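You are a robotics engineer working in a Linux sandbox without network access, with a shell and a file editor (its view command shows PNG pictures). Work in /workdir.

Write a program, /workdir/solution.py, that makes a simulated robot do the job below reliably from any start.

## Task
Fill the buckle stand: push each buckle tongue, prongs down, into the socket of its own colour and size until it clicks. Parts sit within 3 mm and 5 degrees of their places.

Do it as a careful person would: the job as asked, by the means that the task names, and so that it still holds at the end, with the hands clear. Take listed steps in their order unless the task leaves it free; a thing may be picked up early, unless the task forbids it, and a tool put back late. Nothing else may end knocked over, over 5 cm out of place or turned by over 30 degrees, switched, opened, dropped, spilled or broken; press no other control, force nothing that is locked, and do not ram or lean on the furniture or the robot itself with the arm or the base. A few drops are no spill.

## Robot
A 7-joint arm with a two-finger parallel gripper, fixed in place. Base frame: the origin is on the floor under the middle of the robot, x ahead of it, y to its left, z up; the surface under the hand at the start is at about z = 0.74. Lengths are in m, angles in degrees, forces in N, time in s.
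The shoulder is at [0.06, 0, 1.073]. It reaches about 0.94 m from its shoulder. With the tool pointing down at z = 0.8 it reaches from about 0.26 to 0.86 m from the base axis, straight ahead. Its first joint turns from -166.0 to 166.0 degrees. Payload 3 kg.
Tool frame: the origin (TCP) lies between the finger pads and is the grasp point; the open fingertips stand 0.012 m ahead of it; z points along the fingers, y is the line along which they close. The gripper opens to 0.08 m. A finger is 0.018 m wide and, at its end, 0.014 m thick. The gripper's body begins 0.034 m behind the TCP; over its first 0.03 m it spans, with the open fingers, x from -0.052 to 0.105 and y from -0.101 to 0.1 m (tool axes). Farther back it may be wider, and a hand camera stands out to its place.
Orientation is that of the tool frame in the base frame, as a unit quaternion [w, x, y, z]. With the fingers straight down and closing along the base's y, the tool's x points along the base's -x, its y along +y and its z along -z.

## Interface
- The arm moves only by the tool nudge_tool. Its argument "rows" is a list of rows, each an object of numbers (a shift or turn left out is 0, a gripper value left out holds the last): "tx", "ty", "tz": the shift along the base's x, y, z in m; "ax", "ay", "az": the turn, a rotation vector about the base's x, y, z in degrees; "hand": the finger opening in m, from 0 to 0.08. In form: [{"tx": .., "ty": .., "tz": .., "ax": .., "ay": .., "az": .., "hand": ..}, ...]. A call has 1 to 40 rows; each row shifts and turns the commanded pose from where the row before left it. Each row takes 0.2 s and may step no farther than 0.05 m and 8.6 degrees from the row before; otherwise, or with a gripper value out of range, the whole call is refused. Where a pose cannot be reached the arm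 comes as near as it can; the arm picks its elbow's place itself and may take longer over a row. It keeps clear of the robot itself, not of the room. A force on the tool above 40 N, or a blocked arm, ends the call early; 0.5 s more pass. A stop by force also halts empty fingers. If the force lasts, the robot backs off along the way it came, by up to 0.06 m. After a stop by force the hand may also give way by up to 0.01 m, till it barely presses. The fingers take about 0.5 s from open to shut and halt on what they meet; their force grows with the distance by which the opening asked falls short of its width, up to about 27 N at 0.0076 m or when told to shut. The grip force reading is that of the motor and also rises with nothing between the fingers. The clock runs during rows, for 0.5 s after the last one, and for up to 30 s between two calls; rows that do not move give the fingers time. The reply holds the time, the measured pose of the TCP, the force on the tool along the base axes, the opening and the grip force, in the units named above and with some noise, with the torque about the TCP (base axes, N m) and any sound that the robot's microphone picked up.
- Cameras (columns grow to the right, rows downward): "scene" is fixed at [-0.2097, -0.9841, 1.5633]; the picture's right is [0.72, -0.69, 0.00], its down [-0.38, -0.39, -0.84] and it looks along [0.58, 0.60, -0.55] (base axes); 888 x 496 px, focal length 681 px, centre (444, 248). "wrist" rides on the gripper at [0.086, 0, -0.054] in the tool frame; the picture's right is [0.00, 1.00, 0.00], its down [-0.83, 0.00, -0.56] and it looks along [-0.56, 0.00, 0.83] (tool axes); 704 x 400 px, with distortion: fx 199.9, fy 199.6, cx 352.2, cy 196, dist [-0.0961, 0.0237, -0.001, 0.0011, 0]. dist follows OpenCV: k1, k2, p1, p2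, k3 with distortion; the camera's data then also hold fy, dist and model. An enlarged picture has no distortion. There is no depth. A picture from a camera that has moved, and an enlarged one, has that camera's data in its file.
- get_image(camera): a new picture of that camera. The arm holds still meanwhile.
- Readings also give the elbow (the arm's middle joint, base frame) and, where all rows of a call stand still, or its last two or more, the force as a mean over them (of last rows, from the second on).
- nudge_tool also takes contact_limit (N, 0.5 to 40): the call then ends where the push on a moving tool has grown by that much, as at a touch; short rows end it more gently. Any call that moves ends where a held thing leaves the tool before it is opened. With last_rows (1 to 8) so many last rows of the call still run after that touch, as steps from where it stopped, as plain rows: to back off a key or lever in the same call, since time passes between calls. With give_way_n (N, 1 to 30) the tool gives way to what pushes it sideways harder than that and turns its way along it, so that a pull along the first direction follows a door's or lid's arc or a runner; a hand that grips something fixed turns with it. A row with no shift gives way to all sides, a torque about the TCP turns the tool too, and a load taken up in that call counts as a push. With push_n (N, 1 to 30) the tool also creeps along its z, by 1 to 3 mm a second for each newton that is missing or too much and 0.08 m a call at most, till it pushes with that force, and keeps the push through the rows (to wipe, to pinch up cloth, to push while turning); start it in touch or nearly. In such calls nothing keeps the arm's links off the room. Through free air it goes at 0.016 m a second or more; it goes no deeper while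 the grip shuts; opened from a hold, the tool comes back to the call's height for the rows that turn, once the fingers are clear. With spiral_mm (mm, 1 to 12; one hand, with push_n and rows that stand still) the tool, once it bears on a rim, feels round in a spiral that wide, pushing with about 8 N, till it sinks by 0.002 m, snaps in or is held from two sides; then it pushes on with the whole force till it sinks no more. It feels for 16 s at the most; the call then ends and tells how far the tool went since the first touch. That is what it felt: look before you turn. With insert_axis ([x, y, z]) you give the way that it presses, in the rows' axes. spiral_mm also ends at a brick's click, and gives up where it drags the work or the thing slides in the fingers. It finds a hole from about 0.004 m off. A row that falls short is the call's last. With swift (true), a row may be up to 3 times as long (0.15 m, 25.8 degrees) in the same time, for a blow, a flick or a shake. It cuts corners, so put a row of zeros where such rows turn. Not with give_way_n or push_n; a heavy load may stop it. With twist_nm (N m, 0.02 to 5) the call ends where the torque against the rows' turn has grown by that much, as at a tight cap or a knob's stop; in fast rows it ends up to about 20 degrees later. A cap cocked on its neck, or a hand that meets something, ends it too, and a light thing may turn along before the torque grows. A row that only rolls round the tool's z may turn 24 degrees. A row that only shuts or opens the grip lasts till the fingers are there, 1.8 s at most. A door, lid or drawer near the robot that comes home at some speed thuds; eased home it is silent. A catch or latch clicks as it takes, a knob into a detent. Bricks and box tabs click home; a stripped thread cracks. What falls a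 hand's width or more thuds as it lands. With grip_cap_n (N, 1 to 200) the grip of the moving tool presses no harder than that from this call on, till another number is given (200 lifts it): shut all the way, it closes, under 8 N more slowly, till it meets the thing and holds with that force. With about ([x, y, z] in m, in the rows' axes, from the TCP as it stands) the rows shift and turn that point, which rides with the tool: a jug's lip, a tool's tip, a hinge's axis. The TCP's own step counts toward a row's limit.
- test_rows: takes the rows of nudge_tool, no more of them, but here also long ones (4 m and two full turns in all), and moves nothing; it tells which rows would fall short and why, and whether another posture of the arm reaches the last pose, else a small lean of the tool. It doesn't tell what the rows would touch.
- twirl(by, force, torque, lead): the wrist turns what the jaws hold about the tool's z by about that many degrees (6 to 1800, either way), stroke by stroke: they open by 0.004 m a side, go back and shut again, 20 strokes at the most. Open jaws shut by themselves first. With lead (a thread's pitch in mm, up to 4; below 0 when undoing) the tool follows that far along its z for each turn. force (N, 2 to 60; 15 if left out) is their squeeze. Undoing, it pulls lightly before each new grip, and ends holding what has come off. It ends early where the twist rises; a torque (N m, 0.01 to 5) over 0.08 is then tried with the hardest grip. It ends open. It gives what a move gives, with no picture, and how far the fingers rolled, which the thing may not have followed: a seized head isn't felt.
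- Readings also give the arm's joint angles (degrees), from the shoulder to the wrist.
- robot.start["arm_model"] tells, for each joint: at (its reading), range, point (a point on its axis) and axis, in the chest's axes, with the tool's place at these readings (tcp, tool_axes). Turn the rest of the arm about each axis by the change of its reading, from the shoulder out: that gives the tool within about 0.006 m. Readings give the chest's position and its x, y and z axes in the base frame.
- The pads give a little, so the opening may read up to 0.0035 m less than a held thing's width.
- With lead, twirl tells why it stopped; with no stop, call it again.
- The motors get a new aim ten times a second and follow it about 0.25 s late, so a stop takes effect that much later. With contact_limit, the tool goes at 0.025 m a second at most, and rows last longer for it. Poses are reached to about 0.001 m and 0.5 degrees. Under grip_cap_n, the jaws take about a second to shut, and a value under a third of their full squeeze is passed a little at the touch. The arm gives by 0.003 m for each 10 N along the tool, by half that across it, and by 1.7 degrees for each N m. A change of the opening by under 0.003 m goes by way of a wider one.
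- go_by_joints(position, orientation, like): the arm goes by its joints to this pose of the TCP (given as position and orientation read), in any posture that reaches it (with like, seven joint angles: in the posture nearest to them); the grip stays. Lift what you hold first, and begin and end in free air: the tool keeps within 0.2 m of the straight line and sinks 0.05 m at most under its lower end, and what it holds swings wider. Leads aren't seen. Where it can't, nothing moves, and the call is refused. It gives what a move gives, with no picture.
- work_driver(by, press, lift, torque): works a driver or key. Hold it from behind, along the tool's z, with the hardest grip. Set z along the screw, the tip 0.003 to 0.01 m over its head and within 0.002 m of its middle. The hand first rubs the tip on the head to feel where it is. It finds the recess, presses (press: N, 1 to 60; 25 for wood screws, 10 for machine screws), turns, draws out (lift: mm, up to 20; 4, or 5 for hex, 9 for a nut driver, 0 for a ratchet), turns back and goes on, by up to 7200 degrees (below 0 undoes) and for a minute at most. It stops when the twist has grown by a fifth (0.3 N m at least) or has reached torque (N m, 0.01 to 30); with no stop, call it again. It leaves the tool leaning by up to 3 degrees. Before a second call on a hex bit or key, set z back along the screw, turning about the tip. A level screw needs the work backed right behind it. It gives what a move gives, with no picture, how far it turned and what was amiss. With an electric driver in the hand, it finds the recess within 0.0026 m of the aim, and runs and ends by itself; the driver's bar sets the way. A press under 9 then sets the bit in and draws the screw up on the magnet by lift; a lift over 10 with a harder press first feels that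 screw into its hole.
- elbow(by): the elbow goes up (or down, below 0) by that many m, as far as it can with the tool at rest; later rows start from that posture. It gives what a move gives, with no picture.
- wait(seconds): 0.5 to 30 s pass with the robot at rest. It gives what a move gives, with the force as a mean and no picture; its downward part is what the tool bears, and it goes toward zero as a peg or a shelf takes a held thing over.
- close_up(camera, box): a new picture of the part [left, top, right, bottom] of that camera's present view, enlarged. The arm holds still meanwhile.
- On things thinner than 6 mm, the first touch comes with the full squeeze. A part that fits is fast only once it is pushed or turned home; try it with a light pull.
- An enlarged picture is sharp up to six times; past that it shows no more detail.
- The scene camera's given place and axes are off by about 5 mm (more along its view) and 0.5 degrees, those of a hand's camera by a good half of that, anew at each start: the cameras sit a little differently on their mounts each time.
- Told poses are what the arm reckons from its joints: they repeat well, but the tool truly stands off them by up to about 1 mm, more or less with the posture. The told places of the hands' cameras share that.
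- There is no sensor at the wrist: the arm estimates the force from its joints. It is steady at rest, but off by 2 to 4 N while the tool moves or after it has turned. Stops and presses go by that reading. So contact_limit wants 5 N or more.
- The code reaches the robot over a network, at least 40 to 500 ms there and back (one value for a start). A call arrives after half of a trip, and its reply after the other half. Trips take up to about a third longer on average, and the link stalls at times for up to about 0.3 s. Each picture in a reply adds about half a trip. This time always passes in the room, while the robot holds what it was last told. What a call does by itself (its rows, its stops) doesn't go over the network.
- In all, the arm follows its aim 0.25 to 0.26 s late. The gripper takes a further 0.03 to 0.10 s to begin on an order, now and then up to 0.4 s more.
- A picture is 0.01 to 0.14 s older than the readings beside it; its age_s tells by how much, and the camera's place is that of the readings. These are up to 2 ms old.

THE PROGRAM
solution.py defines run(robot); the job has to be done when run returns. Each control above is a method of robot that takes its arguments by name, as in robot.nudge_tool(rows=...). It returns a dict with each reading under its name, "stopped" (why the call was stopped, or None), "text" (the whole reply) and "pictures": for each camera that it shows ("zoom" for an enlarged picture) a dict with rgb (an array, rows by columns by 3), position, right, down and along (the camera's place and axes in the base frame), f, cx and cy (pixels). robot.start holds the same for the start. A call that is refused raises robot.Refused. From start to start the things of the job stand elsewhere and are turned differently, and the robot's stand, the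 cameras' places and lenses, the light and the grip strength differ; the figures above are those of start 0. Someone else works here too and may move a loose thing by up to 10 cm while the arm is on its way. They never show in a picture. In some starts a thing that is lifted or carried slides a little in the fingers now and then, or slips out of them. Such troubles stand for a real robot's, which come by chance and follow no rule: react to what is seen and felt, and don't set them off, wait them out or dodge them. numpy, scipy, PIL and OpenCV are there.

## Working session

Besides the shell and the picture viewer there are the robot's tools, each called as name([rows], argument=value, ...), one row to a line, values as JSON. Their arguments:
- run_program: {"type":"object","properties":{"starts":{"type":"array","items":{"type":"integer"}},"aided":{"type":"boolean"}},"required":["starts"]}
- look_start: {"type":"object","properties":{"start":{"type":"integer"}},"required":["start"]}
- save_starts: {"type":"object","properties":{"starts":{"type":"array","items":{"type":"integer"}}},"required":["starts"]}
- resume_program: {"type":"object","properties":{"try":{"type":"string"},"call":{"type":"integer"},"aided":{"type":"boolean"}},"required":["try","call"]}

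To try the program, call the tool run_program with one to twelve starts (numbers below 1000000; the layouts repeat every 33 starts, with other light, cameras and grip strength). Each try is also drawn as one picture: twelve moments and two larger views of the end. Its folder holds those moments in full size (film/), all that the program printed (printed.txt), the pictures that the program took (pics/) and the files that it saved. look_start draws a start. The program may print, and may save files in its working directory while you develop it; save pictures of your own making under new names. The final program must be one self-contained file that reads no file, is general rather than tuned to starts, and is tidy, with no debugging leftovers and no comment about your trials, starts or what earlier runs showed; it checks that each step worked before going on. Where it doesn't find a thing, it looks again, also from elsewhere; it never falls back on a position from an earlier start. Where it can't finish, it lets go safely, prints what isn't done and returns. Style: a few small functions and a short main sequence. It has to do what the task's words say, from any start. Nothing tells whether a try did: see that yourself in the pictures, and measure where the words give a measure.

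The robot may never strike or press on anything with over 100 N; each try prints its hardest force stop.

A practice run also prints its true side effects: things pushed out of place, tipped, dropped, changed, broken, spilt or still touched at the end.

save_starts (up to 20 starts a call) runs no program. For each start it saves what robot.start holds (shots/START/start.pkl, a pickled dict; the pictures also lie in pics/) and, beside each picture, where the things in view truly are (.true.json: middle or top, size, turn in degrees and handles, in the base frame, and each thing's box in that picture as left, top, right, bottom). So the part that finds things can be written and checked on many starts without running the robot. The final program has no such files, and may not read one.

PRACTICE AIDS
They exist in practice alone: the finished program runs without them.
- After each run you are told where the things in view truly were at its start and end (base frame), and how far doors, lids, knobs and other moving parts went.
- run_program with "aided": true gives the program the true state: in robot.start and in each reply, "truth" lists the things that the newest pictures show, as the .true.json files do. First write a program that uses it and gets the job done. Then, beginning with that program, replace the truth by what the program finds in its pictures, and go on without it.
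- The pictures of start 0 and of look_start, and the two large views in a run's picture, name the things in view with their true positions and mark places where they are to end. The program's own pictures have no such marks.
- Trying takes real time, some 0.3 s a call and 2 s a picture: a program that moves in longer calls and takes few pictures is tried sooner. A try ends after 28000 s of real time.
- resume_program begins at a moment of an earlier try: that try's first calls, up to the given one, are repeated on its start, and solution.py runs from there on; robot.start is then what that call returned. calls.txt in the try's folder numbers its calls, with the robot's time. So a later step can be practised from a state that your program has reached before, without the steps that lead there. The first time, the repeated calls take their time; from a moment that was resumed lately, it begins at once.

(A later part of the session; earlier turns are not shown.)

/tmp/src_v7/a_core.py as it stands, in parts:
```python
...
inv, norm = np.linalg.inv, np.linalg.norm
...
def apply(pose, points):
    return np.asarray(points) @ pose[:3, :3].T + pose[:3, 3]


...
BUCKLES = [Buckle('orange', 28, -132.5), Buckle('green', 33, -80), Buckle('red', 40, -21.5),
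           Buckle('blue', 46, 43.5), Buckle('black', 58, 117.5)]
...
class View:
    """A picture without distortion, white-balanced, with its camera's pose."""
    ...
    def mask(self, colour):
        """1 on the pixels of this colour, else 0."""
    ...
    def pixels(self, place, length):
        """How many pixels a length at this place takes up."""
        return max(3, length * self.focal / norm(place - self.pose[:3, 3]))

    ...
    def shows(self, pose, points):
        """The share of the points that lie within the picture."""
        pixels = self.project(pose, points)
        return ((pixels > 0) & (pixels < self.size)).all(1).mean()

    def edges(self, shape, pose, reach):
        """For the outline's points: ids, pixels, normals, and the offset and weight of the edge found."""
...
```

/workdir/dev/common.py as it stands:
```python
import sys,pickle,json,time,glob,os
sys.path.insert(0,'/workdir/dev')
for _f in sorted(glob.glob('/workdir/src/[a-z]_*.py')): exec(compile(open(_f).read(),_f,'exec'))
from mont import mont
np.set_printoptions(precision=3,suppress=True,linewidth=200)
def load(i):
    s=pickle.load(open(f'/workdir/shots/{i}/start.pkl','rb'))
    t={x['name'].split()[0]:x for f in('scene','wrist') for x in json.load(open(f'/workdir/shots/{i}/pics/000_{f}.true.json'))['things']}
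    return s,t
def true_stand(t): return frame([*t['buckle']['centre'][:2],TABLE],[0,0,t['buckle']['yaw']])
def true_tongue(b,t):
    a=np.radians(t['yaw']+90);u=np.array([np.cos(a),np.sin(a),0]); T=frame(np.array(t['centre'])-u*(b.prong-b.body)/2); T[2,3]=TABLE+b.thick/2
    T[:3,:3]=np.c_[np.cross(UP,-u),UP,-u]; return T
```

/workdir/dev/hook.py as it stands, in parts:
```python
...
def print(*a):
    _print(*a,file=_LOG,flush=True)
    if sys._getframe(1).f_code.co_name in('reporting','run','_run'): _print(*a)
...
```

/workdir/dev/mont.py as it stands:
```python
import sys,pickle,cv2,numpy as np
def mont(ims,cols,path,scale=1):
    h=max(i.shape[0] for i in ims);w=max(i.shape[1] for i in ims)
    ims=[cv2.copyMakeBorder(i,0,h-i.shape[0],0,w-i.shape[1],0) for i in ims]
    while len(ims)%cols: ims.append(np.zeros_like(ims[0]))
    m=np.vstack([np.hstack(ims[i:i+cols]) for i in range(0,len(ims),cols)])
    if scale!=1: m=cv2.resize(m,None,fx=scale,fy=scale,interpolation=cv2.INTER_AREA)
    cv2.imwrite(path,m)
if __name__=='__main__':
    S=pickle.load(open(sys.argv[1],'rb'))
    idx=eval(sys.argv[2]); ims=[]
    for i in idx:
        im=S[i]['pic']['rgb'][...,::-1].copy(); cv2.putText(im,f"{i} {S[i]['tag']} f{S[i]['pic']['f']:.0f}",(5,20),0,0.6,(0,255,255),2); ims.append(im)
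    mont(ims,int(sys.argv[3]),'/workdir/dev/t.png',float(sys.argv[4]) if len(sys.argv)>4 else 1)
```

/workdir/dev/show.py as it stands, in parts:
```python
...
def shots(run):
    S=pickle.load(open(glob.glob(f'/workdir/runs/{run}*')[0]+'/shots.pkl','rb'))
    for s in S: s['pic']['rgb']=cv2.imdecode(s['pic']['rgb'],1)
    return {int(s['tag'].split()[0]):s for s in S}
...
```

```bash
cd /workdir; grep -n SURVEY runs/045_start456/log.txt; n=$(grep -n "keeps moving" runs/045_start456/log.txt | head -1 | cut -d: -f1); sed -n "$((n-52)),$((n+8))p" runs/045_start456/log.txt | cut -c1-190
```

```text
21:SURVEY wrist [-0.8 -1.7 -2.6] [-0.1  -0.08 -0.04] stand [ 0.7695 -0.2303  0.74  ] [ 0.   0.  80.2] leaflet [ 0.8725 -0.2684  0.74  ] true None ['red', 'blue', 'black', 'orange', 'green']
   240 scene pick/find_t/spot_t guess black 0.17 at [ 0.8326 -0.2148  0.7478] up [-0.  1.  0.] yaw -270.0 
241 t411 pick/find_t/viewpo/grip 1x{hand0.08} p[ 0.5944 -0.2618 0.8063] e[-0. 0.4 -0. ] F[ 1.8 -4.3 -4.2] g0.0799 q[-25 31 -2 122 111 28 39]   
242 t413 pick/find_t/viewpo/lookou/travel/swing [-26 30 -4 115 74 39 18] p[ 0.6338 -0.2645 0.8509] e[0.1 0.3 0.2] F[ 0.3 -2.6 -3.2] g0.0799 q[-26 30 -4 115 74 39 18]   
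243 t414 pick/find_t/viewpo/lookou/travel/swing [-25 32 -4 101 37 49 -3] p[ 0.6731 -0.268 0.8955] e[-0. 0.3 0.2] F[-0.5 -1.1 -2.7] g0.0799 q[-25 32 -4 101 37 49 -3]   
244 t416 pick/find_t/viewpo/lookou/travel/swing [-21 35 -2 87 1 58 -24] p[ 0.7119 -0.2718 0.9401] e[-0.6 -0. 0.1] F[ 1. -0.4 0.3] g0.0799 q[-21 35 -2 87 1 58 -25]   
   246 wrist pick/find_t/spot_t guess black 0.37 at [ 0.6154 -0.2584  0.7476] up [-0.  1. -0.] yaw -81.0 
   248 scene pick/find_t/spot_t guess black 0.60 at [ 0.6209 -0.2577  0.7465] up [-0.    1.    0.01] yaw -80.4 
249 t428 pick/grip 1x{hand0.0755} p[ 0.7127 -0.2716 0.9403] e[0.2 0.2 0.3] F[ 0.9 -0.9 0.1] g0.0749 q[-21 35 -2 87 1 58 -25]   
250 t430 pick/travel/swing [-24 32 -5 101 38 49 -3] p[ 0.673 -0.2679 0.8957] e[0.2 0.5 0.4] F[ 2.5 -1.1 -1.5] g0.0749 q[-25 32 -4 101 37 50 -3]   
251 t432 pick/travel/swing [-25 30 -5 115 74 39 18] p[ 0.634 -0.2655 0.8513] e[ 0.4 -0.2 0.5] F[ 1.3 -4.1 -3.7] g0.0749 q[-26 30 -4 115 75 39 17]   
252 t434 pick/travel/swing [-24 31 -4 122 112 29 39] p[ 0.5942 -0.2623 0.8059] e[-0.2 -0.2 -0.4] F[ 1.2 -5.6 -2.9] g0.0749 q[-24 31 -3 122 112 28 39]   
   253 wrist pick/find_t/spot_t stand unseen
   254 wrist pick/find_t/spot_t guess black 0.40 at [ 0.6202 -0.2585  0.7489] up [-0.  1.  0.] yaw -80.9 
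   255 wrist pick/find_t/spot_t guess black 0.25 at [ 0.5041 -0.2169  0.7475] up [0. 1. 0.] yaw -269.8 
   257 scene pick/find_t/spot_t guess black 0.17 at [ 0.638  -0.2616  0.7618] up [-0.03  0.84  0.54] yaw -78.5 
   258 scene pick/find_t/spot_t guess black 0.17 at [ 0.8326 -0.2149  0.7478] up [-0.  1. -0.] yaw 89.9 
259 t453 pick/find_t/viewpo/grip 1x{hand0.08} p[ 0.5941 -0.2624 0.8059] e[-0.3 -0.3 -0.4] F[ 3.3 -4.7 -3.3] g0.0799 q[-24 31 -4 122 112 29 39]   
260 t455 pick/find_t/viewpo/lookou/travel/swing [-25 30 -5 115 74 39 18] p[ 0.6335 -0.2661 0.8508] e[-0.1 -0.1 -0.3] F[ 2. -2.1 -1.6] g0.0799 q[-25 30 -5 114 74 39 18]   
261 t457 pick/find_t/viewpo/lookou/travel/swing [-25 32 -4 101 37 49 -3] p[ 0.6729 -0.2691 0.8953] e[-0.2 -0.2 -0.2] F[ 2.5 -1. -2.2] g0.0799 q[-24 32 -5 101 38 50 -4]   
262 t459 pick/find_t/viewpo/lookou/travel/swing [-21 35 -2 87 1 58 -24] p[ 0.7128 -0.2719 0.9404] e[ 0.3 -0.1 0.4] F[ 1.3 -0.2 -0.9] g0.0799 q[-21 36 -2 87 1 58 -24]   
   264 wrist pick/find_t/spot_t guess black 0.37 at [ 0.6153 -0.2584  0.7477] up [-0.  1. -0.] yaw -81.0 
   266 scene pick/find_t/spot_t guess black 0.60 at [ 0.6208 -0.2578  0.7467] up [-0.    1.    0.01] yaw -80.4 
267 t470 pick/grip 1x{hand0.0755} p[ 0.7125 -0.2719 0.94 ] e[-0. -0.1 0. ] F[ 1.2 -1.7 -1.2] g0.0749 q[-21 36 -2 87 1 58 -24]   
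268 t472 pick/travel/swing [-24 32 -4 101 37 50 -3] p[ 0.6737 -0.2685 0.8952] e[ 0.4 -0.3 -0.2] F[ 2.6 -2.3 -2.1] g0.0749 q[-25 32 -4 101 37 50 -3]   
269 t474 pick/travel/swing [-25 30 -5 115 74 39 18] p[ 0.6332 -0.2651 0.851 ] e[-0.6 0.1 0.1] F[ 0.3 -3.4 -1.4] g0.0749 q[-25 30 -5 115 74 39 18]   
270 t476 pick/travel/swing [-24 31 -4 122 112 29 39] p[ 0.594 -0.262 0.8065] e[-0.3 0.3 0.2] F[ 1.6 -4. -1.7] g0.0749 q[-25 31 -3 122 112 29 38]   
   271 wrist pick/find_t/spot_t stand unseen
   272 wrist pick/find_t/spot_t guess black 0.41 at [ 0.6203 -0.2582  0.749 ] up [-0.  1.  0.] yaw -80.9 
   273 wrist pick/find_t/spot_t guess black 0.27 at [ 0.5045 -0.2174  0.7481] up [0. 1. 0.] yaw -269.8 
   275 scene pick/find_t/spot_t guess black 0.16 at [ 0.638  -0.2615  0.7618] up [-0.03  0.84  0.54] yaw -78.6 
   276 scene pick/find_t/spot_t guess black 0.20 at [ 0.8335 -0.1995  0.7632] up [ 0.13  0.88 -0.46] yaw -261.5 
277 t495 pick/find_t/viewpo/grip 1x{hand0.08} p[ 0.5941 -0.2621 0.8065] e[-0.2 0.2 0.2] F[ 1.7 -4.3 -2.5] g0.0799 q[-25 31 -3 122 112 29 38]   
278 t497 pick/find_t/viewpo/lookou/travel/swing [-26 30 -5 115 74 39 17] p[ 0.6338 -0.2651 0.8515] e[ 0. -0.1 0.2] F[ 0.1 -4.1 -3.1] g0.0799 q[-25 30 -5 115 74 39 17]   
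279 t498 pick/find_t/viewpo/lookou/travel/swing [-25 32 -4 101 37 49 -3] p[ 0.6731 -0.2691 0.8956] e[-0. -0.7 -0.1] F[ 0.8 -4. -1.5] g0.0799 q[-25 32 -4 101 37 50 -4]   
280 t500 pick/find_t/viewpo/lookou/travel/swing [-21 35 -2 87 1 58 -24] p[ 0.7125 -0.272 0.9399] e[-0. -0.2 -0.1] F[ 1.1 -0.8 -1.5] g0.0799 q[-21 35 -2 87 1 58 -25]   
   282 wrist pick/find_t/spot_t guess black 0.38 at [ 0.6152 -0.2586  0.7475] up [-0.  1. -0.] yaw -81.0 
   284 scene pick/find_t/spot_t guess black 0.59 at [ 0.6209 -0.2577  0.7466] up [-0.    1.    0.01] yaw -80.5 
285 t513 pick/grip 1x{hand0.0755} p[ 0.7125 -0.272 0.9399] e[-0. -0.2 -0.1] F[ 0.8 -1.4 -0.5] g0.0749 q[-21 35 -2 87 1 58 -24]   
286 t515 pick/travel/swing [-24 32 -5 101 38 49 -3] p[ 0.6723 -0.2685 0.8957] e[-0.5 -0.1 0.4] F[ 1.8 -1.2 -1.1] g0.0749 q[-24 32 -4 101 38 49 -4]   
287 t516 pick/travel/swing [-25 30 -5 115 74 39 18] p[ 0.6328 -0.2655 0.8509] e[-0.8 -0.2 0.1] F[ 2.2 -2.1 -1. ] g0.0749 q[-26 30 -4 115 74 39 18]   
288 t518 pick/travel/swing [-24 31 -4 122 112 29 39] p[ 0.5945 -0.2617 0.8062] e[ 0.1 0.4 -0.1] F[ 2.6 -3.8 -1.2] g0.0749 q[-25 31 -3 122 112 28 39]   
   289 wrist pick/find_t/spot_t stand unseen
   290 wrist pick/find_t/spot_t guess black 0.42 at [ 0.6204 -0.2585  0.7489] up [-0.  1.  0.] yaw -80.9 
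   291 wrist pick/find_t/spot_t guess black 0.26 at [ 0.5043 -0.2164  0.7475] up [0. 1. 0.] yaw -269.8 
   293 scene pick/find_t/spot_t guess black 0.16 at [ 0.6347 -0.2606  0.762 ] up [0.01 0.75 0.66] yaw -81.3 
   294 scene pick/find_t/spot_t guess black 0.19 at [ 0.8334 -0.1996  0.7632] up [ 0.14  0.88 -0.46] yaw -260.8 
295 t537 pick/find_t/viewpo/grip 1x{hand0.08} p[ 0.5947 -0.2618 0.8064] e[0.3 0.3 0.1] F[ 3.3 -4.2 -1.2] g0.0799 q[-25 31 -3 122 111 28 39]   
296 t539 pick/find_t/viewpo/lookou/travel/swing [-26 30 -4 115 74 39 18] p[ 0.634 -0.2653 0.8512] e[ 0.4 -0.2 0.5] F[ 4. -3.6 -2.8] g0.0799 q[-25 30 -5 115 74 39 18]   
297 t541 pick/find_t/viewpo/lookou/travel/swing [-25 32 -4 101 37 49 -3] p[ 0.673 -0.2687 0.8954] e[-0.1 -0.3 0. ] F[ 1.5 -2.5 -2.2] g0.0799 q[-24 32 -5 101 38 50 -4]   
298 t542 pick/find_t/viewpo/lookou/travel/swing [-21 35 -2 87 1 58 -24] p[ 0.7128 -0.2716 0.9392] e[ 0.3 0.2 -0.8] F[-0.3 0.7 -1.2] g0.0799 q[-21 35 -2 87 1 58 -24]   
   300 wrist pick/find_t/spot_t guess black 0.38 at [ 0.6155 -0.2586  0.7476] up [-0.  1. -0.] yaw -81.0 
   302 scene pick/find_t/spot_t guess black 0.59 at [ 0.6209 -0.2577  0.7465] up [-0.    1.    0.01] yaw -80.4 
The black tongue: the tongue keeps moving
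   304 scene pick/spot_t guess black 0.59 at [ 0.6209 -0.2577  0.7465] up [-0.    1.    0.01] yaw -80.4 
305 t558 pick/grip 1x{hand0.0755} p[ 0.7129 -0.2715 0.9405] e[0.4 0.3 0.5] F[ 1.3 -1.5 -1.3] g0.0749 q[-21 35 -2 87 1 58 -24]   
306 t560 pick/travel/swing [-25 32 -4 101 37 49 -3] p[ 0.6734 -0.2691 0.8956] e[ 0.4 -0.6 0.3] F[ 2. -2.4 -2.4] g0.0749 q[-25 32 -4 101 37 49 -3]   
307 t562 pick/travel/swing [-25 30 -5 115 74 39 18] p[ 0.6336 -0.2651 0.8512] e[-0.1 0.2 0.4] F[ 4.7 -2. -1.3] g0.0749 q[-25 30 -5 115 75 39 17]   
308 t564 pick/travel/swing [-24 31 -4 122 112 29 39] p[ 0.5944 -0.2619 0.8058] e[-0. 0.2 -0.5] F[ 1.1 -6.3 -1.9] g0.0749 q[-25 31 -3 122 112 29 39]   
   309 wrist pick/find_t/spot_t stand unseen
   310 wrist pick/find_t/spot_t guess black 0.41 at [ 0.6204 -0.2586  0.7491] up [-0.  1.  0.] yaw -80.9 
   311 wrist pick/find_t/spot_t guess black 0.25 at [ 0.5045 -0.217   0.7478] up [0. 1. 0.] yaw -269.8 
```

```bash
cd /workdir; grep -n -m1 -B14 -A4 "stops so far" runs/045_start480/log.txt | cut -c1-420; grep -h "lay_do/move" runs/045_start{424,441,446,431,447,489}/log.txt | cut -c1-190
```

```text
108-107 t155 pick/grip 1x{hand0.0} p[0.9052 0.1247 0.7566] e[ 0.3 -0. 0.2] F[-0.8 1.4 -3.4] g0.0431 q[ -2 77 17 55 -32 20 -164]   
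109-   108 wrist pick guess red 0.89 at [0.9248 0.1328 0.7485] up [-0.  1. -0.] yaw -66.1 
110-109 t157 pick/move 2x{tz0.025} p[0.9049 0.125 0.807 ] e[-0. 0.3 0.6] F[ 1. 0.5 -1.6] g0.0431 q[ -4 69 18 61 -33 21 -163]   
111-   110 wrist pick/measur fit red 0.97 moved [-0.  -0.  -0.1] [-1.1 -0.  -0.3]
112-   held [12.2 -5.6 17.5] lean 32.7 x [0.215 0.965 0.148] tries 1 best 0.97
113-111 t159 let_go/lay_do/travel/swing [ -8 52 19 78 -33 30 -163] p[0.8676 0.0912 0.8875] e[-0.2 -0.3 -0.4] F[ 0.7 1.4 -1.7] g0.0431 q[ -8 52 19 78 -33 29 -163]   
114-112 t160 let_go/lay_do/travel/swing [ -9 45 19 88 -19 32 -127] p[0.819 0.0932 0.8878] e[ 0.5 -0.3 0.5] F[-1.4 1.7 -1.4] g0.0431 q[ -10 45 20 88 -20 32 -126]   
115-113 t162 let_go/lay_do/travel/swing [-11 38 20 98 -6 34 -90] p[0.7696 0.0956 0.8867] e[0.3 0. 0. ] F[-1.4 3.9 -1.8] g0.0431 q[-11 38 20 98 -5 34 -90]   
116-114 t164 let_go/lay_do/travel/swing [-12 32 20 107 8 34 -53] p[0.7195 0.0976 0.8857] e[-0.6 -0.1 -0.4] F[-0.8 4.8 -1.7] g0.0431 q[-12 32 20 107 8 35 -53]   
117-115 t166 let_go/lay_do/travel/swing [-14 26 21 116 21 35 -17] p[0.6707 0.0998 0.8857] e[-0.1 0.1 0.2] F[-0.4 2.1 -2. ] g0.0431 q[-13 26 20 116 21 35 -17]   
118-116 t167 let_go/lay_do/travel/swing [-15 20 21 125 34 35 20] p[0.6218 0.102 0.8848] e[ 0.2 0.2 -0.1] F[ 1. 4.5 -0.8] g0.0431 q[-13 20 20 125 35 36 20]   
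119-117 t169 let_go/lay_do/travel/swing [-15 14 22 134 48 35 57] p[0.5724 0.1041 0.8843] e[ 0. 0.2 -0. ] F[ 0.8 6. -2.1] g0.0431 q[-13 14 20 134 48 35 57]   
120-118 t170 let_go/lay_do/travel/swing [-12 31 22 124 48 29 57] p[0.6096 0.1374 0.8046] e[-0.3 0.5 0.3] F[-0.3 6.9 -3.5] g0.0431 q[-10 31 20 124 49 30 56]   
121-119 t174 let_go/lay_do/move 14x{tz-0.003}{contact_limit6} p[0.6101 0.1368 0.7626] e[ 0.5 -0.6 0.3] F[ 0.7 -2.2 1.9] g0.0431 q[-10 37 20 121 51 26 53]   
122:120 t176 let_go/lay_do/move 12x{tz-0.0009}{contact_limit6} p[0.6098 0.1362 0.7583] e[ 0.2 -1.2 7. ] F[-1.9 -1.2 5.3] g0.0389 q[-10 38 20 120 50 27 52] stopped in row 8: the force on the tool passed its limit at 40 N (the readings are from after the stop); the c  ['stops so far: 1, the hardest at 40 N']
123-121 t178 let_go/lay_do/grip 1x{hand0.0611} p[0.6097 0.1363 0.7583] e[ 0.1 -1.1 -0. ] F[-0.7 1.9 -1.7] g0.0609 q[-11 38 20 121 51 26 52]   ['stops so far: 1, the hardest at 40 N']
124-122 t179 let_go/move 2x{tx0.0001, ty-0.0005, tz0.025, ax0.1321, ay0.1238} p[0.6096 0.1363 0.807 ] e[-0.1 0. -1.3] F[-1.4 0.8 -2.2] g0.0609 q[-10 31 20 123 49 30 56]   ['stops so far: 1, the hardest at 40 N']
125-   124 wrist pick/find_t/spot_t stand unseen
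126-   125 wrist pick/find_t/spot_t guess red 0.99 at [0.6102 0.1647 0.7485] up [ 0.  1. -0.] yaw -6.1 
108 t157 let_go/lay_do/move 14x{tz-0.003}{contact_limit6} p[0.6165 0.0841 0.7646] e[ 0.1 -0.6 -0.3] F[-0.1 1.2 0.9] g0.0393 q[ 22 46 -4 100 -37 68 -31]   
109 t160 let_go/lay_do/move 12x{tz-0.0009}{contact_limit6} p[0.6167 0.0842 0.7572] e[ 0.3 -0.5 3.3] F[ 0.4 -1.1 0.1] g0.0393 q[ 22 47 -4 100 -37 68 -30] stopped in row 12: the force on the t
218 t337 let_go/lay_do/move 14x{tz-0.003}{contact_limit6} p[0.5967 0.0718 0.7649] e[-0.5 -0.3 0.1] F[0.3 0.2 1.2] g0.0574 q[ 21 50 -7 92 -17 80 -21]   
219 t339 let_go/lay_do/move 12x{tz-0.0009}{contact_limit6} p[0.597 0.0719 0.7627] e[-0.2 -0.2 8.9] F[-0.6 -0.3 0.6] g0.0574 q[ 21 50 -7 92 -17 80 -21] stopped in row 6: the force on the tool
175 t256 let_go/lay_do/move 14x{tz-0.003}{contact_limit6} p[0.3236 0.524 0.7602] e[ 0.2 0. -0.6] F[0.7 0.3 0.8] g0.0522 q[ 85 40 -20 116 28 29 86]   
176 t258 let_go/lay_do/move 12x{tz-0.0009}{contact_limit6} p[0.3238 0.5246 0.7546] e[0.4 0.6 4.8] F[ 0. -1.1 -1.1] g0.0522 q[ 85 40 -20 116 28 29 86] stopped in row 9: the force on the tool 
125 t187 let_go/lay_do/move 14x{tz-0.003}{contact_limit6} p[ 0.5866 -0.246 0.7621] e[ 0. -0.1 -0.6] F[-0.9 -0.3 -0.2] g0.0396 q[ -67 45 34 121 -62 15 -161]   
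126 t190 let_go/lay_do/move 12x{tz-0.0009}{contact_limit6} p[ 0.5862 -0.2462 0.7564] e[-0.4 -0.3 4.7] F[ 1.2 0.4 -0.5] g0.0396 q[ -66 46 33 120 -63 14 -160] stopped in row 12: the force on t
188 t276 let_go/lay_do/move 14x{tz-0.003}{contact_limit6} p[0.6036 0.0149 0.7642] e[ 0.3 -0.4 0.7] F[ 1.7 -0.8 0.3] g0.0455 q[ -40 42 38 123 -50 33 -172]   
189 t279 let_go/lay_do/move 12x{tz-0.0009}{contact_limit6} p[0.6037 0.0148 0.7573] e[ 0.4 -0.5 4.8] F[-2.2 -0.6 -1.1] g0.0455 q[ -40 42 38 122 -50 32 -172] stopped in row 11: the force on th
117 t168 let_go/lay_do/move 14x{tz-0.003}{contact_limit6} p[-0.0183 -0.6104 0.7624] e[ 0.4 0.2 -0.1] F[-0.1 0.2 1.6] g0.0456 q[-99 46 -10 102 66 61 39]   
118 t170 let_go/lay_do/move 12x{tz-0.0009}{contact_limit6} p[-0.0183 -0.6104 0.7561] e[0.4 0.2 4.6] F[-0.3 -1. -0.1] g0.0456 q[-99 47 -10 101 67 60 38] stopped in row 11: the force on the to
117 t187 let_go/lay_do/move 14x{tz-0.003}{contact_limit6} p[0.611 0.1387 0.7623] e[-0.5 -0.4 -0.4] F[ 0.3 -0.1 0.2] g0.0393 q[-10 38 20 120 49 27 53]   
118 t190 let_go/lay_do/move 12x{tz-0.0009}{contact_limit6} p[0.6111 0.1386 0.7589] e[-0.4 -0.5 7.2] F[ 0.5 -0.4 1.1] g0.0393 q[-10 38 20 120 50 27 52] stopped in row 9: the force on the tool
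39 t60 let_go/lay_do/move 14x{tz-0.003}{contact_limit6} p[ 0.629 -0.1118 0.7623] e[-0.1 -0.1 0.5] F[ 0.1 0.4 -0.2] g0.046 q[ -7 39 4 114 -67 47 -38]   
40 t62 let_go/lay_do/move 12x{tz-0.0009}{contact_limit6} p[ 0.6288 -0.1114 0.7574] e[-0.3 0.3 6.6] F[-0.5 -1.7 0.5] g0.046 q[ -7 40 4 113 -67 47 -37] stopped in row 10: the force on the tool
```

```bash
cd /workdir; python dev/show.py 045_start456 "[254,246,248,255]" 2 1.1
```

```text
(no output)
```

View /workdir/dev/t.png

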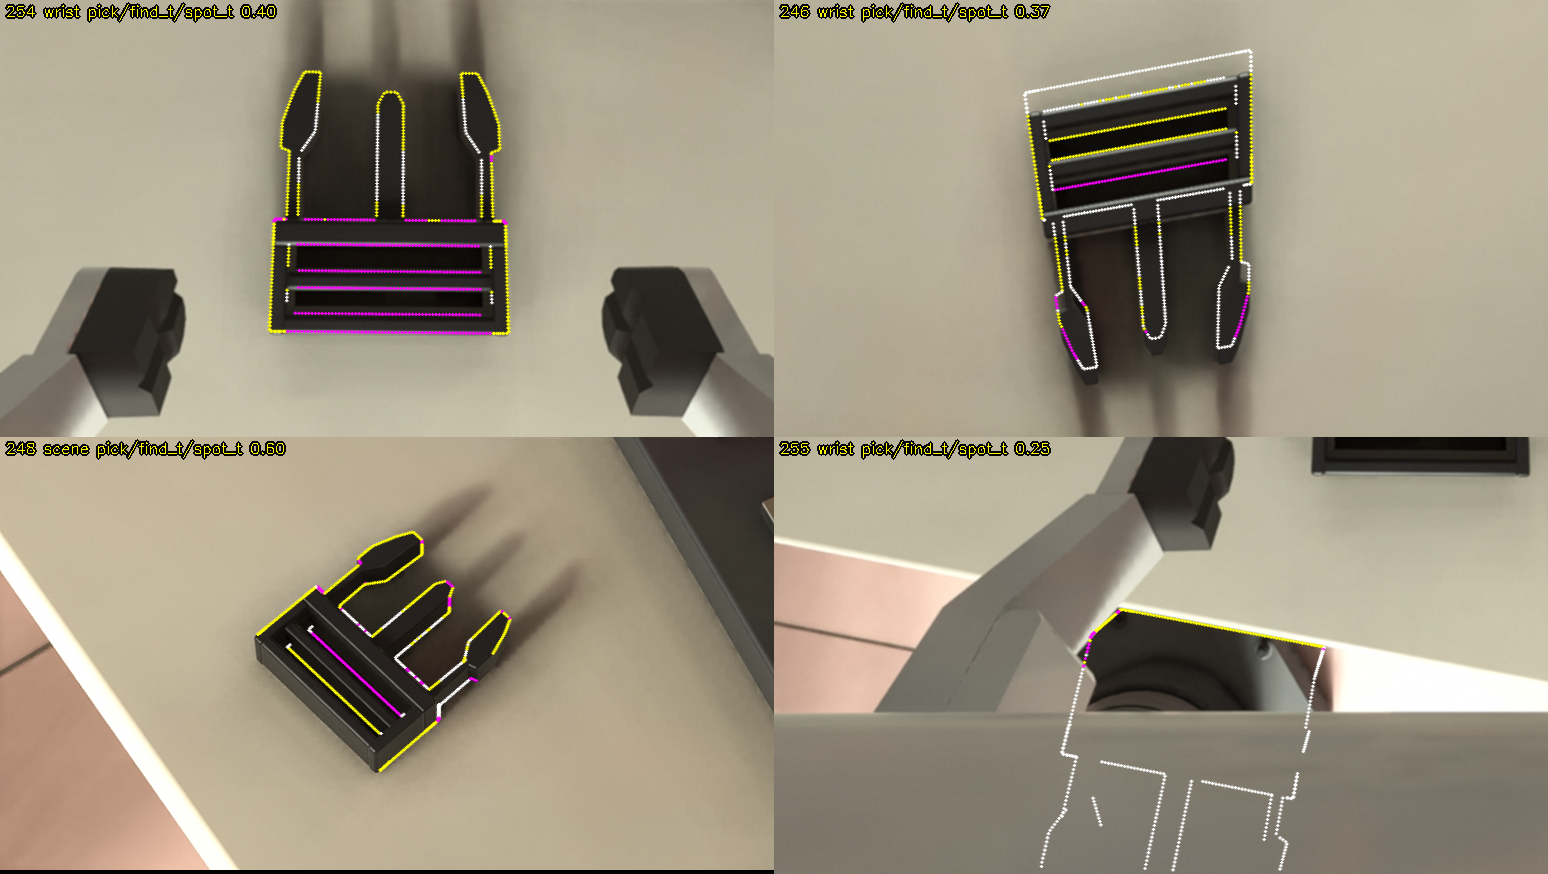

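```bash
cd /workdir; cat > dev/blackdb.py <<'E'
exec(open('/workdir/dev/common.py').read())
out=[]
for d in sorted(glob.glob('/workdir/runs/0*/shots.pkl')):
    run=d.split('/')[-2]
    if int(run[:3])<19: continue
    try: S=pickle.load(open(d,'rb'))
    except Exception as e: continue
    if '456' in run: S=[s for s in S if int(s['tag'].split()[0])<275]
    rows=[]
    for s in S:
        f=[x for x in s['fits'] if x[0]=='black']
        if not f: continue
        f=max(f,key=lambda x:x[2]); kind='held' if 'measur' in s['tag'] else 'grip' if s['tag'].endswith(' pick') else s['tag'].split()[1]
        rows.append(dict(run=run,tag=s['tag'],kind=kind,pose=f[1],score=f[2],place=f[3],pic=s['pic'],offset=s['offset']))
    b=BUCKLES[4]; sure=[apply(r['pose'],b.middle) for r in rows if r['score']>.6 and r['kind']!='held']
    for r in rows:
        r['dist']=min([norm(apply(r['pose'],b.middle)-p) for p in sure]+[1]); out.append(r)
pickle.dump(out,open('/tmp/black.pkl','wb')); print(len(out))
for kind in ('scene','wrist','grip','held'):
    t=[r['score'] for r in out if r['kind']==kind and (r['dist']<.008 or kind=='held')]; f=[r['score'] for r in out if r['kind']==kind and r['dist']>.04 and kind!='held']
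    print(kind,len(t),np.sort(t)[:14].round(2),'median',np.median(t).round(2),'| false',len(f),np.sort(f)[::-1][:12].round(2))
E
python dev/blackdb.py
```

```text
1740
scene 132 [0.17 0.2  0.24 0.3  0.4  0.42 0.47 0.49 0.49 0.5  0.5  0.51 0.52 0.52] median 0.78 | false 357 [0.4  0.37 0.35 0.35 0.35 0.33 0.3  0.29 0.28 0.27 0.27 0.27]
wrist 383 [0.24 0.25 0.27 0.31 0.32 0.33 0.34 0.35 0.35 0.35 0.35 0.35 0.35 0.35] median 0.73 | false 295 [0.58 0.54 0.47 0.46 0.46 0.43 0.43 0.43 0.42 0.42 0.41 0.41]
grip 136 [0.22 0.5  0.5  0.51 0.52 0.55 0.56 0.58 0.64 0.65 0.67 0.68 0.68 0.68] median 0.75 | false 0 []
held 404 [0.72 0.76 0.77 0.78 0.81 0.81 0.82 0.82 0.82 0.82 0.82 0.82 0.83 0.83] median 0.91 | false 0 []
```

```bash
cd /workdir; cat > dev/blackscore.py <<'E'
exec(open('/workdir/dev/common.py').read())
D=pickle.load(open('/tmp/black.pkl','rb')); b=BUCKLES[4]; sh=b.tongue; out=[]
for r in D[int(sys.argv[1])::2]:
    if r['kind']=='held': continue
    v=View({**r['pic'],'rgb':cv2.imdecode(r['pic']['rgb'],1)},r['offset']); P=r['pose']
    ids,px,n,off,w=v.edges(sh,P,2.5); hit=(w>.2)&(np.abs(off)<1.5); m=v.mask('black'); mm=v.pixels(P[:3,3],.01)/10
    at=lambda d: map_coordinates(m,(px+n*d*mm).T[::-1]-.5,order=0,mode='nearest')>0
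    credit=1 if abs(P[2,1])>.99 else .75 if max(abs(P[2,0]),abs(P[2,2]))>.99 else .7
    out.append({k:r[k] for k in('run','tag','kind','score','dist')}|dict(hit=hit,outside=at(1.5),inside=at(-1),k=credit*v.shows(P,sh.corners)**.3,flat=credit==1))
pickle.dump(out,open(f'/tmp/bs{sys.argv[1]}.pkl','wb'))
E
export OMP_NUM_THREADS=1 OPENBLAS_NUM_THREADS=1; (python dev/blackscore.py 0 & python dev/blackscore.py 1; wait); cat > dev/bs2.py <<'E'
exec(open('/workdir/dev/common.py').read())
np.set_printoptions(precision=2)
R=pickle.load(open('/tmp/bs0.pkl','rb'))+pickle.load(open('/tmp/bs1.pkl','rb')); few=BUCKLES[4].tongue.fewest
def sc(r,w):
    veil=~r['hit']&r['outside']&r['inside']; return r['k']*r['hit'].sum()/max(few,len(r['hit'])-(1-w)*veil.sum())
for w in (1,.5,.33,0):
    print('w',w)
    for kind in ('scene','wrist','grip'):
        t=[sc(r,w) for r in R if r['kind']==kind and r['dist']<.004 and r['flat']]; f=[sc(r,w) for r in R if r['kind']==kind and r['dist']>.04]
        nm=[sc(r,w) for r in R if r['kind']==kind and .004<=r['dist']<=.04]
        print(' ',kind,len(t),np.percentile(t,[0,2,5,10,25,50]),'<.5:',sum(np.array(t)<.5),'| false',np.sort(f)[::-1][:6],'| near',np.sort(nm)[::-1][:6])
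for r in sorted([r for r in R if r['dist']>.04],key=lambda r:-sc(r,.5))[:8]: print(r['run'],r['tag'],round(sc(r,1),2),round(sc(r,.5),2),r['flat'])
for r in [r for r in R if '456' in r['run'] and r['dist']<.02]: print(r['run'],r['tag'],round(sc(r,1),2),round(sc(r,.5),2),round(r['dist'],4))
E
python dev/bs2.py
```

```text
w 1
  scene 131 [0.2  0.38 0.49 0.54 0.67 0.78] <.5: 9 | false [0.34 0.3  0.29 0.28 0.27 0.27] | near [0.3  0.29 0.27 0.25 0.25 0.24]
  wrist 372 [0.24 0.34 0.38 0.53 0.63 0.74] <.5: 32 | false [0.47 0.43 0.42 0.4  0.4  0.4 ] | near [0.39 0.37 0.37 0.37 0.36 0.35]
  grip 133 [0.5  0.54 0.66 0.69 0.73 0.75] <.5: 1 | false [] | near [0.55 0.51 0.22 0.21]
w 0.5
  scene 131 [0.24 0.43 0.55 0.62 0.78 0.87] <.5: 4 | false [0.37 0.34 0.33 0.33 0.33 0.33] | near [0.35 0.35 0.34 0.32 0.29 0.28]
  wrist 372 [0.25 0.35 0.41 0.6  0.74 0.83] <.5: 24 | false [0.52 0.51 0.5  0.5  0.49 0.48] | near [0.46 0.46 0.46 0.46 0.46 0.43]
  grip 133 [0.61 0.65 0.76 0.79 0.81 0.83] <.5: 0 | false [] | near [0.65 0.61 0.3  0.3 ]
w 0.33
  scene 131 [0.24 0.45 0.61 0.67 0.83 0.9 ] <.5: 4 | false [0.4  0.38 0.37 0.36 0.36 0.36] | near [0.4  0.38 0.37 0.34 0.32 0.29]
  wrist 372 [0.25 0.35 0.41 0.63 0.8  0.86] <.5: 24 | false [0.58 0.57 0.57 0.55 0.54 0.52] | near [0.52 0.5  0.5  0.5  0.48 0.46]
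  grip 133 [0.65 0.71 0.81 0.83 0.84 0.86] <.5: 0 | false [] | near [0.69 0.66 0.35 0.34]
w 0
  scene 131 [0.24 0.49 0.63 0.79 0.93 0.96] <.5: 3 | false [0.47 0.47 0.47 0.45 0.44 0.44] | near [0.56 0.44 0.43 0.4  0.39 0.31]
  wrist 372 [0.26 0.35 0.43 0.71 0.9  0.96] <.5: 23 | false [0.67 0.64 0.6  0.59 0.58 0.58] | near [0.69 0.61 0.6  0.6  0.56 0.55]
  grip 133 [0.76 0.79 0.89 0.9  0.91 0.93] <.5: 0 | false [] | near [0.78 0.77 0.49 0.47]
022_start1 259 wrist pick/find_t/spot_t/spot_t 0.43 0.52 False
022_start1 298 wrist pick/find_t/spot_t/spot_t 0.39 0.51 False
045_start446 31 wrist pick/find_t/spot_t 0.39 0.5 False
022_start1 221 wrist pick/find_t/spot_t/spot_t 0.38 0.5 False
033_start242 177 wrist pick/find_t/spot_t 0.34 0.49 True
025_start11 293 wrist pick/find_t/spot_t/spot_t 0.33 0.48 True
025_start4 28 wrist pick/find_t/spot_t/spot_t 0.36 0.48 False
037_start327 157 wrist pick/find_t/spot_t 0.42 0.48 True
045_start456 18 wrist survey/survey/spot_t 0.7 0.82 0.0
045_start456 218 wrist pick/find_t/spot_t 0.43 0.55 0.0008
045_start456 228 wrist pick/find_t/spot_t 0.37 0.46 0.0046
045_start456 236 wrist pick/find_t/spot_t 0.46 0.58 0.0006
045_start456 246 wrist pick/find_t/spot_t 0.37 0.46 0.0047
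045_start456 254 wrist pick/find_t/spot_t 0.41 0.53 0.0005
045_start456 264 wrist pick/find_t/spot_t 0.37 0.46 0.0048
045_start456 272 wrist pick/find_t/spot_t 0.42 0.55 0.0007
045_start456 211 scene pick/spot_t 0.5 0.63 0.0006
045_start456 230 scene pick/find_t/spot_t 0.61 0.74 0.0
045_start456 248 scene pick/find_t/spot_t 0.6 0.73 0.0
045_start456 266 scene pick/find_t/spot_t 0.6 0.73 0.0002
```

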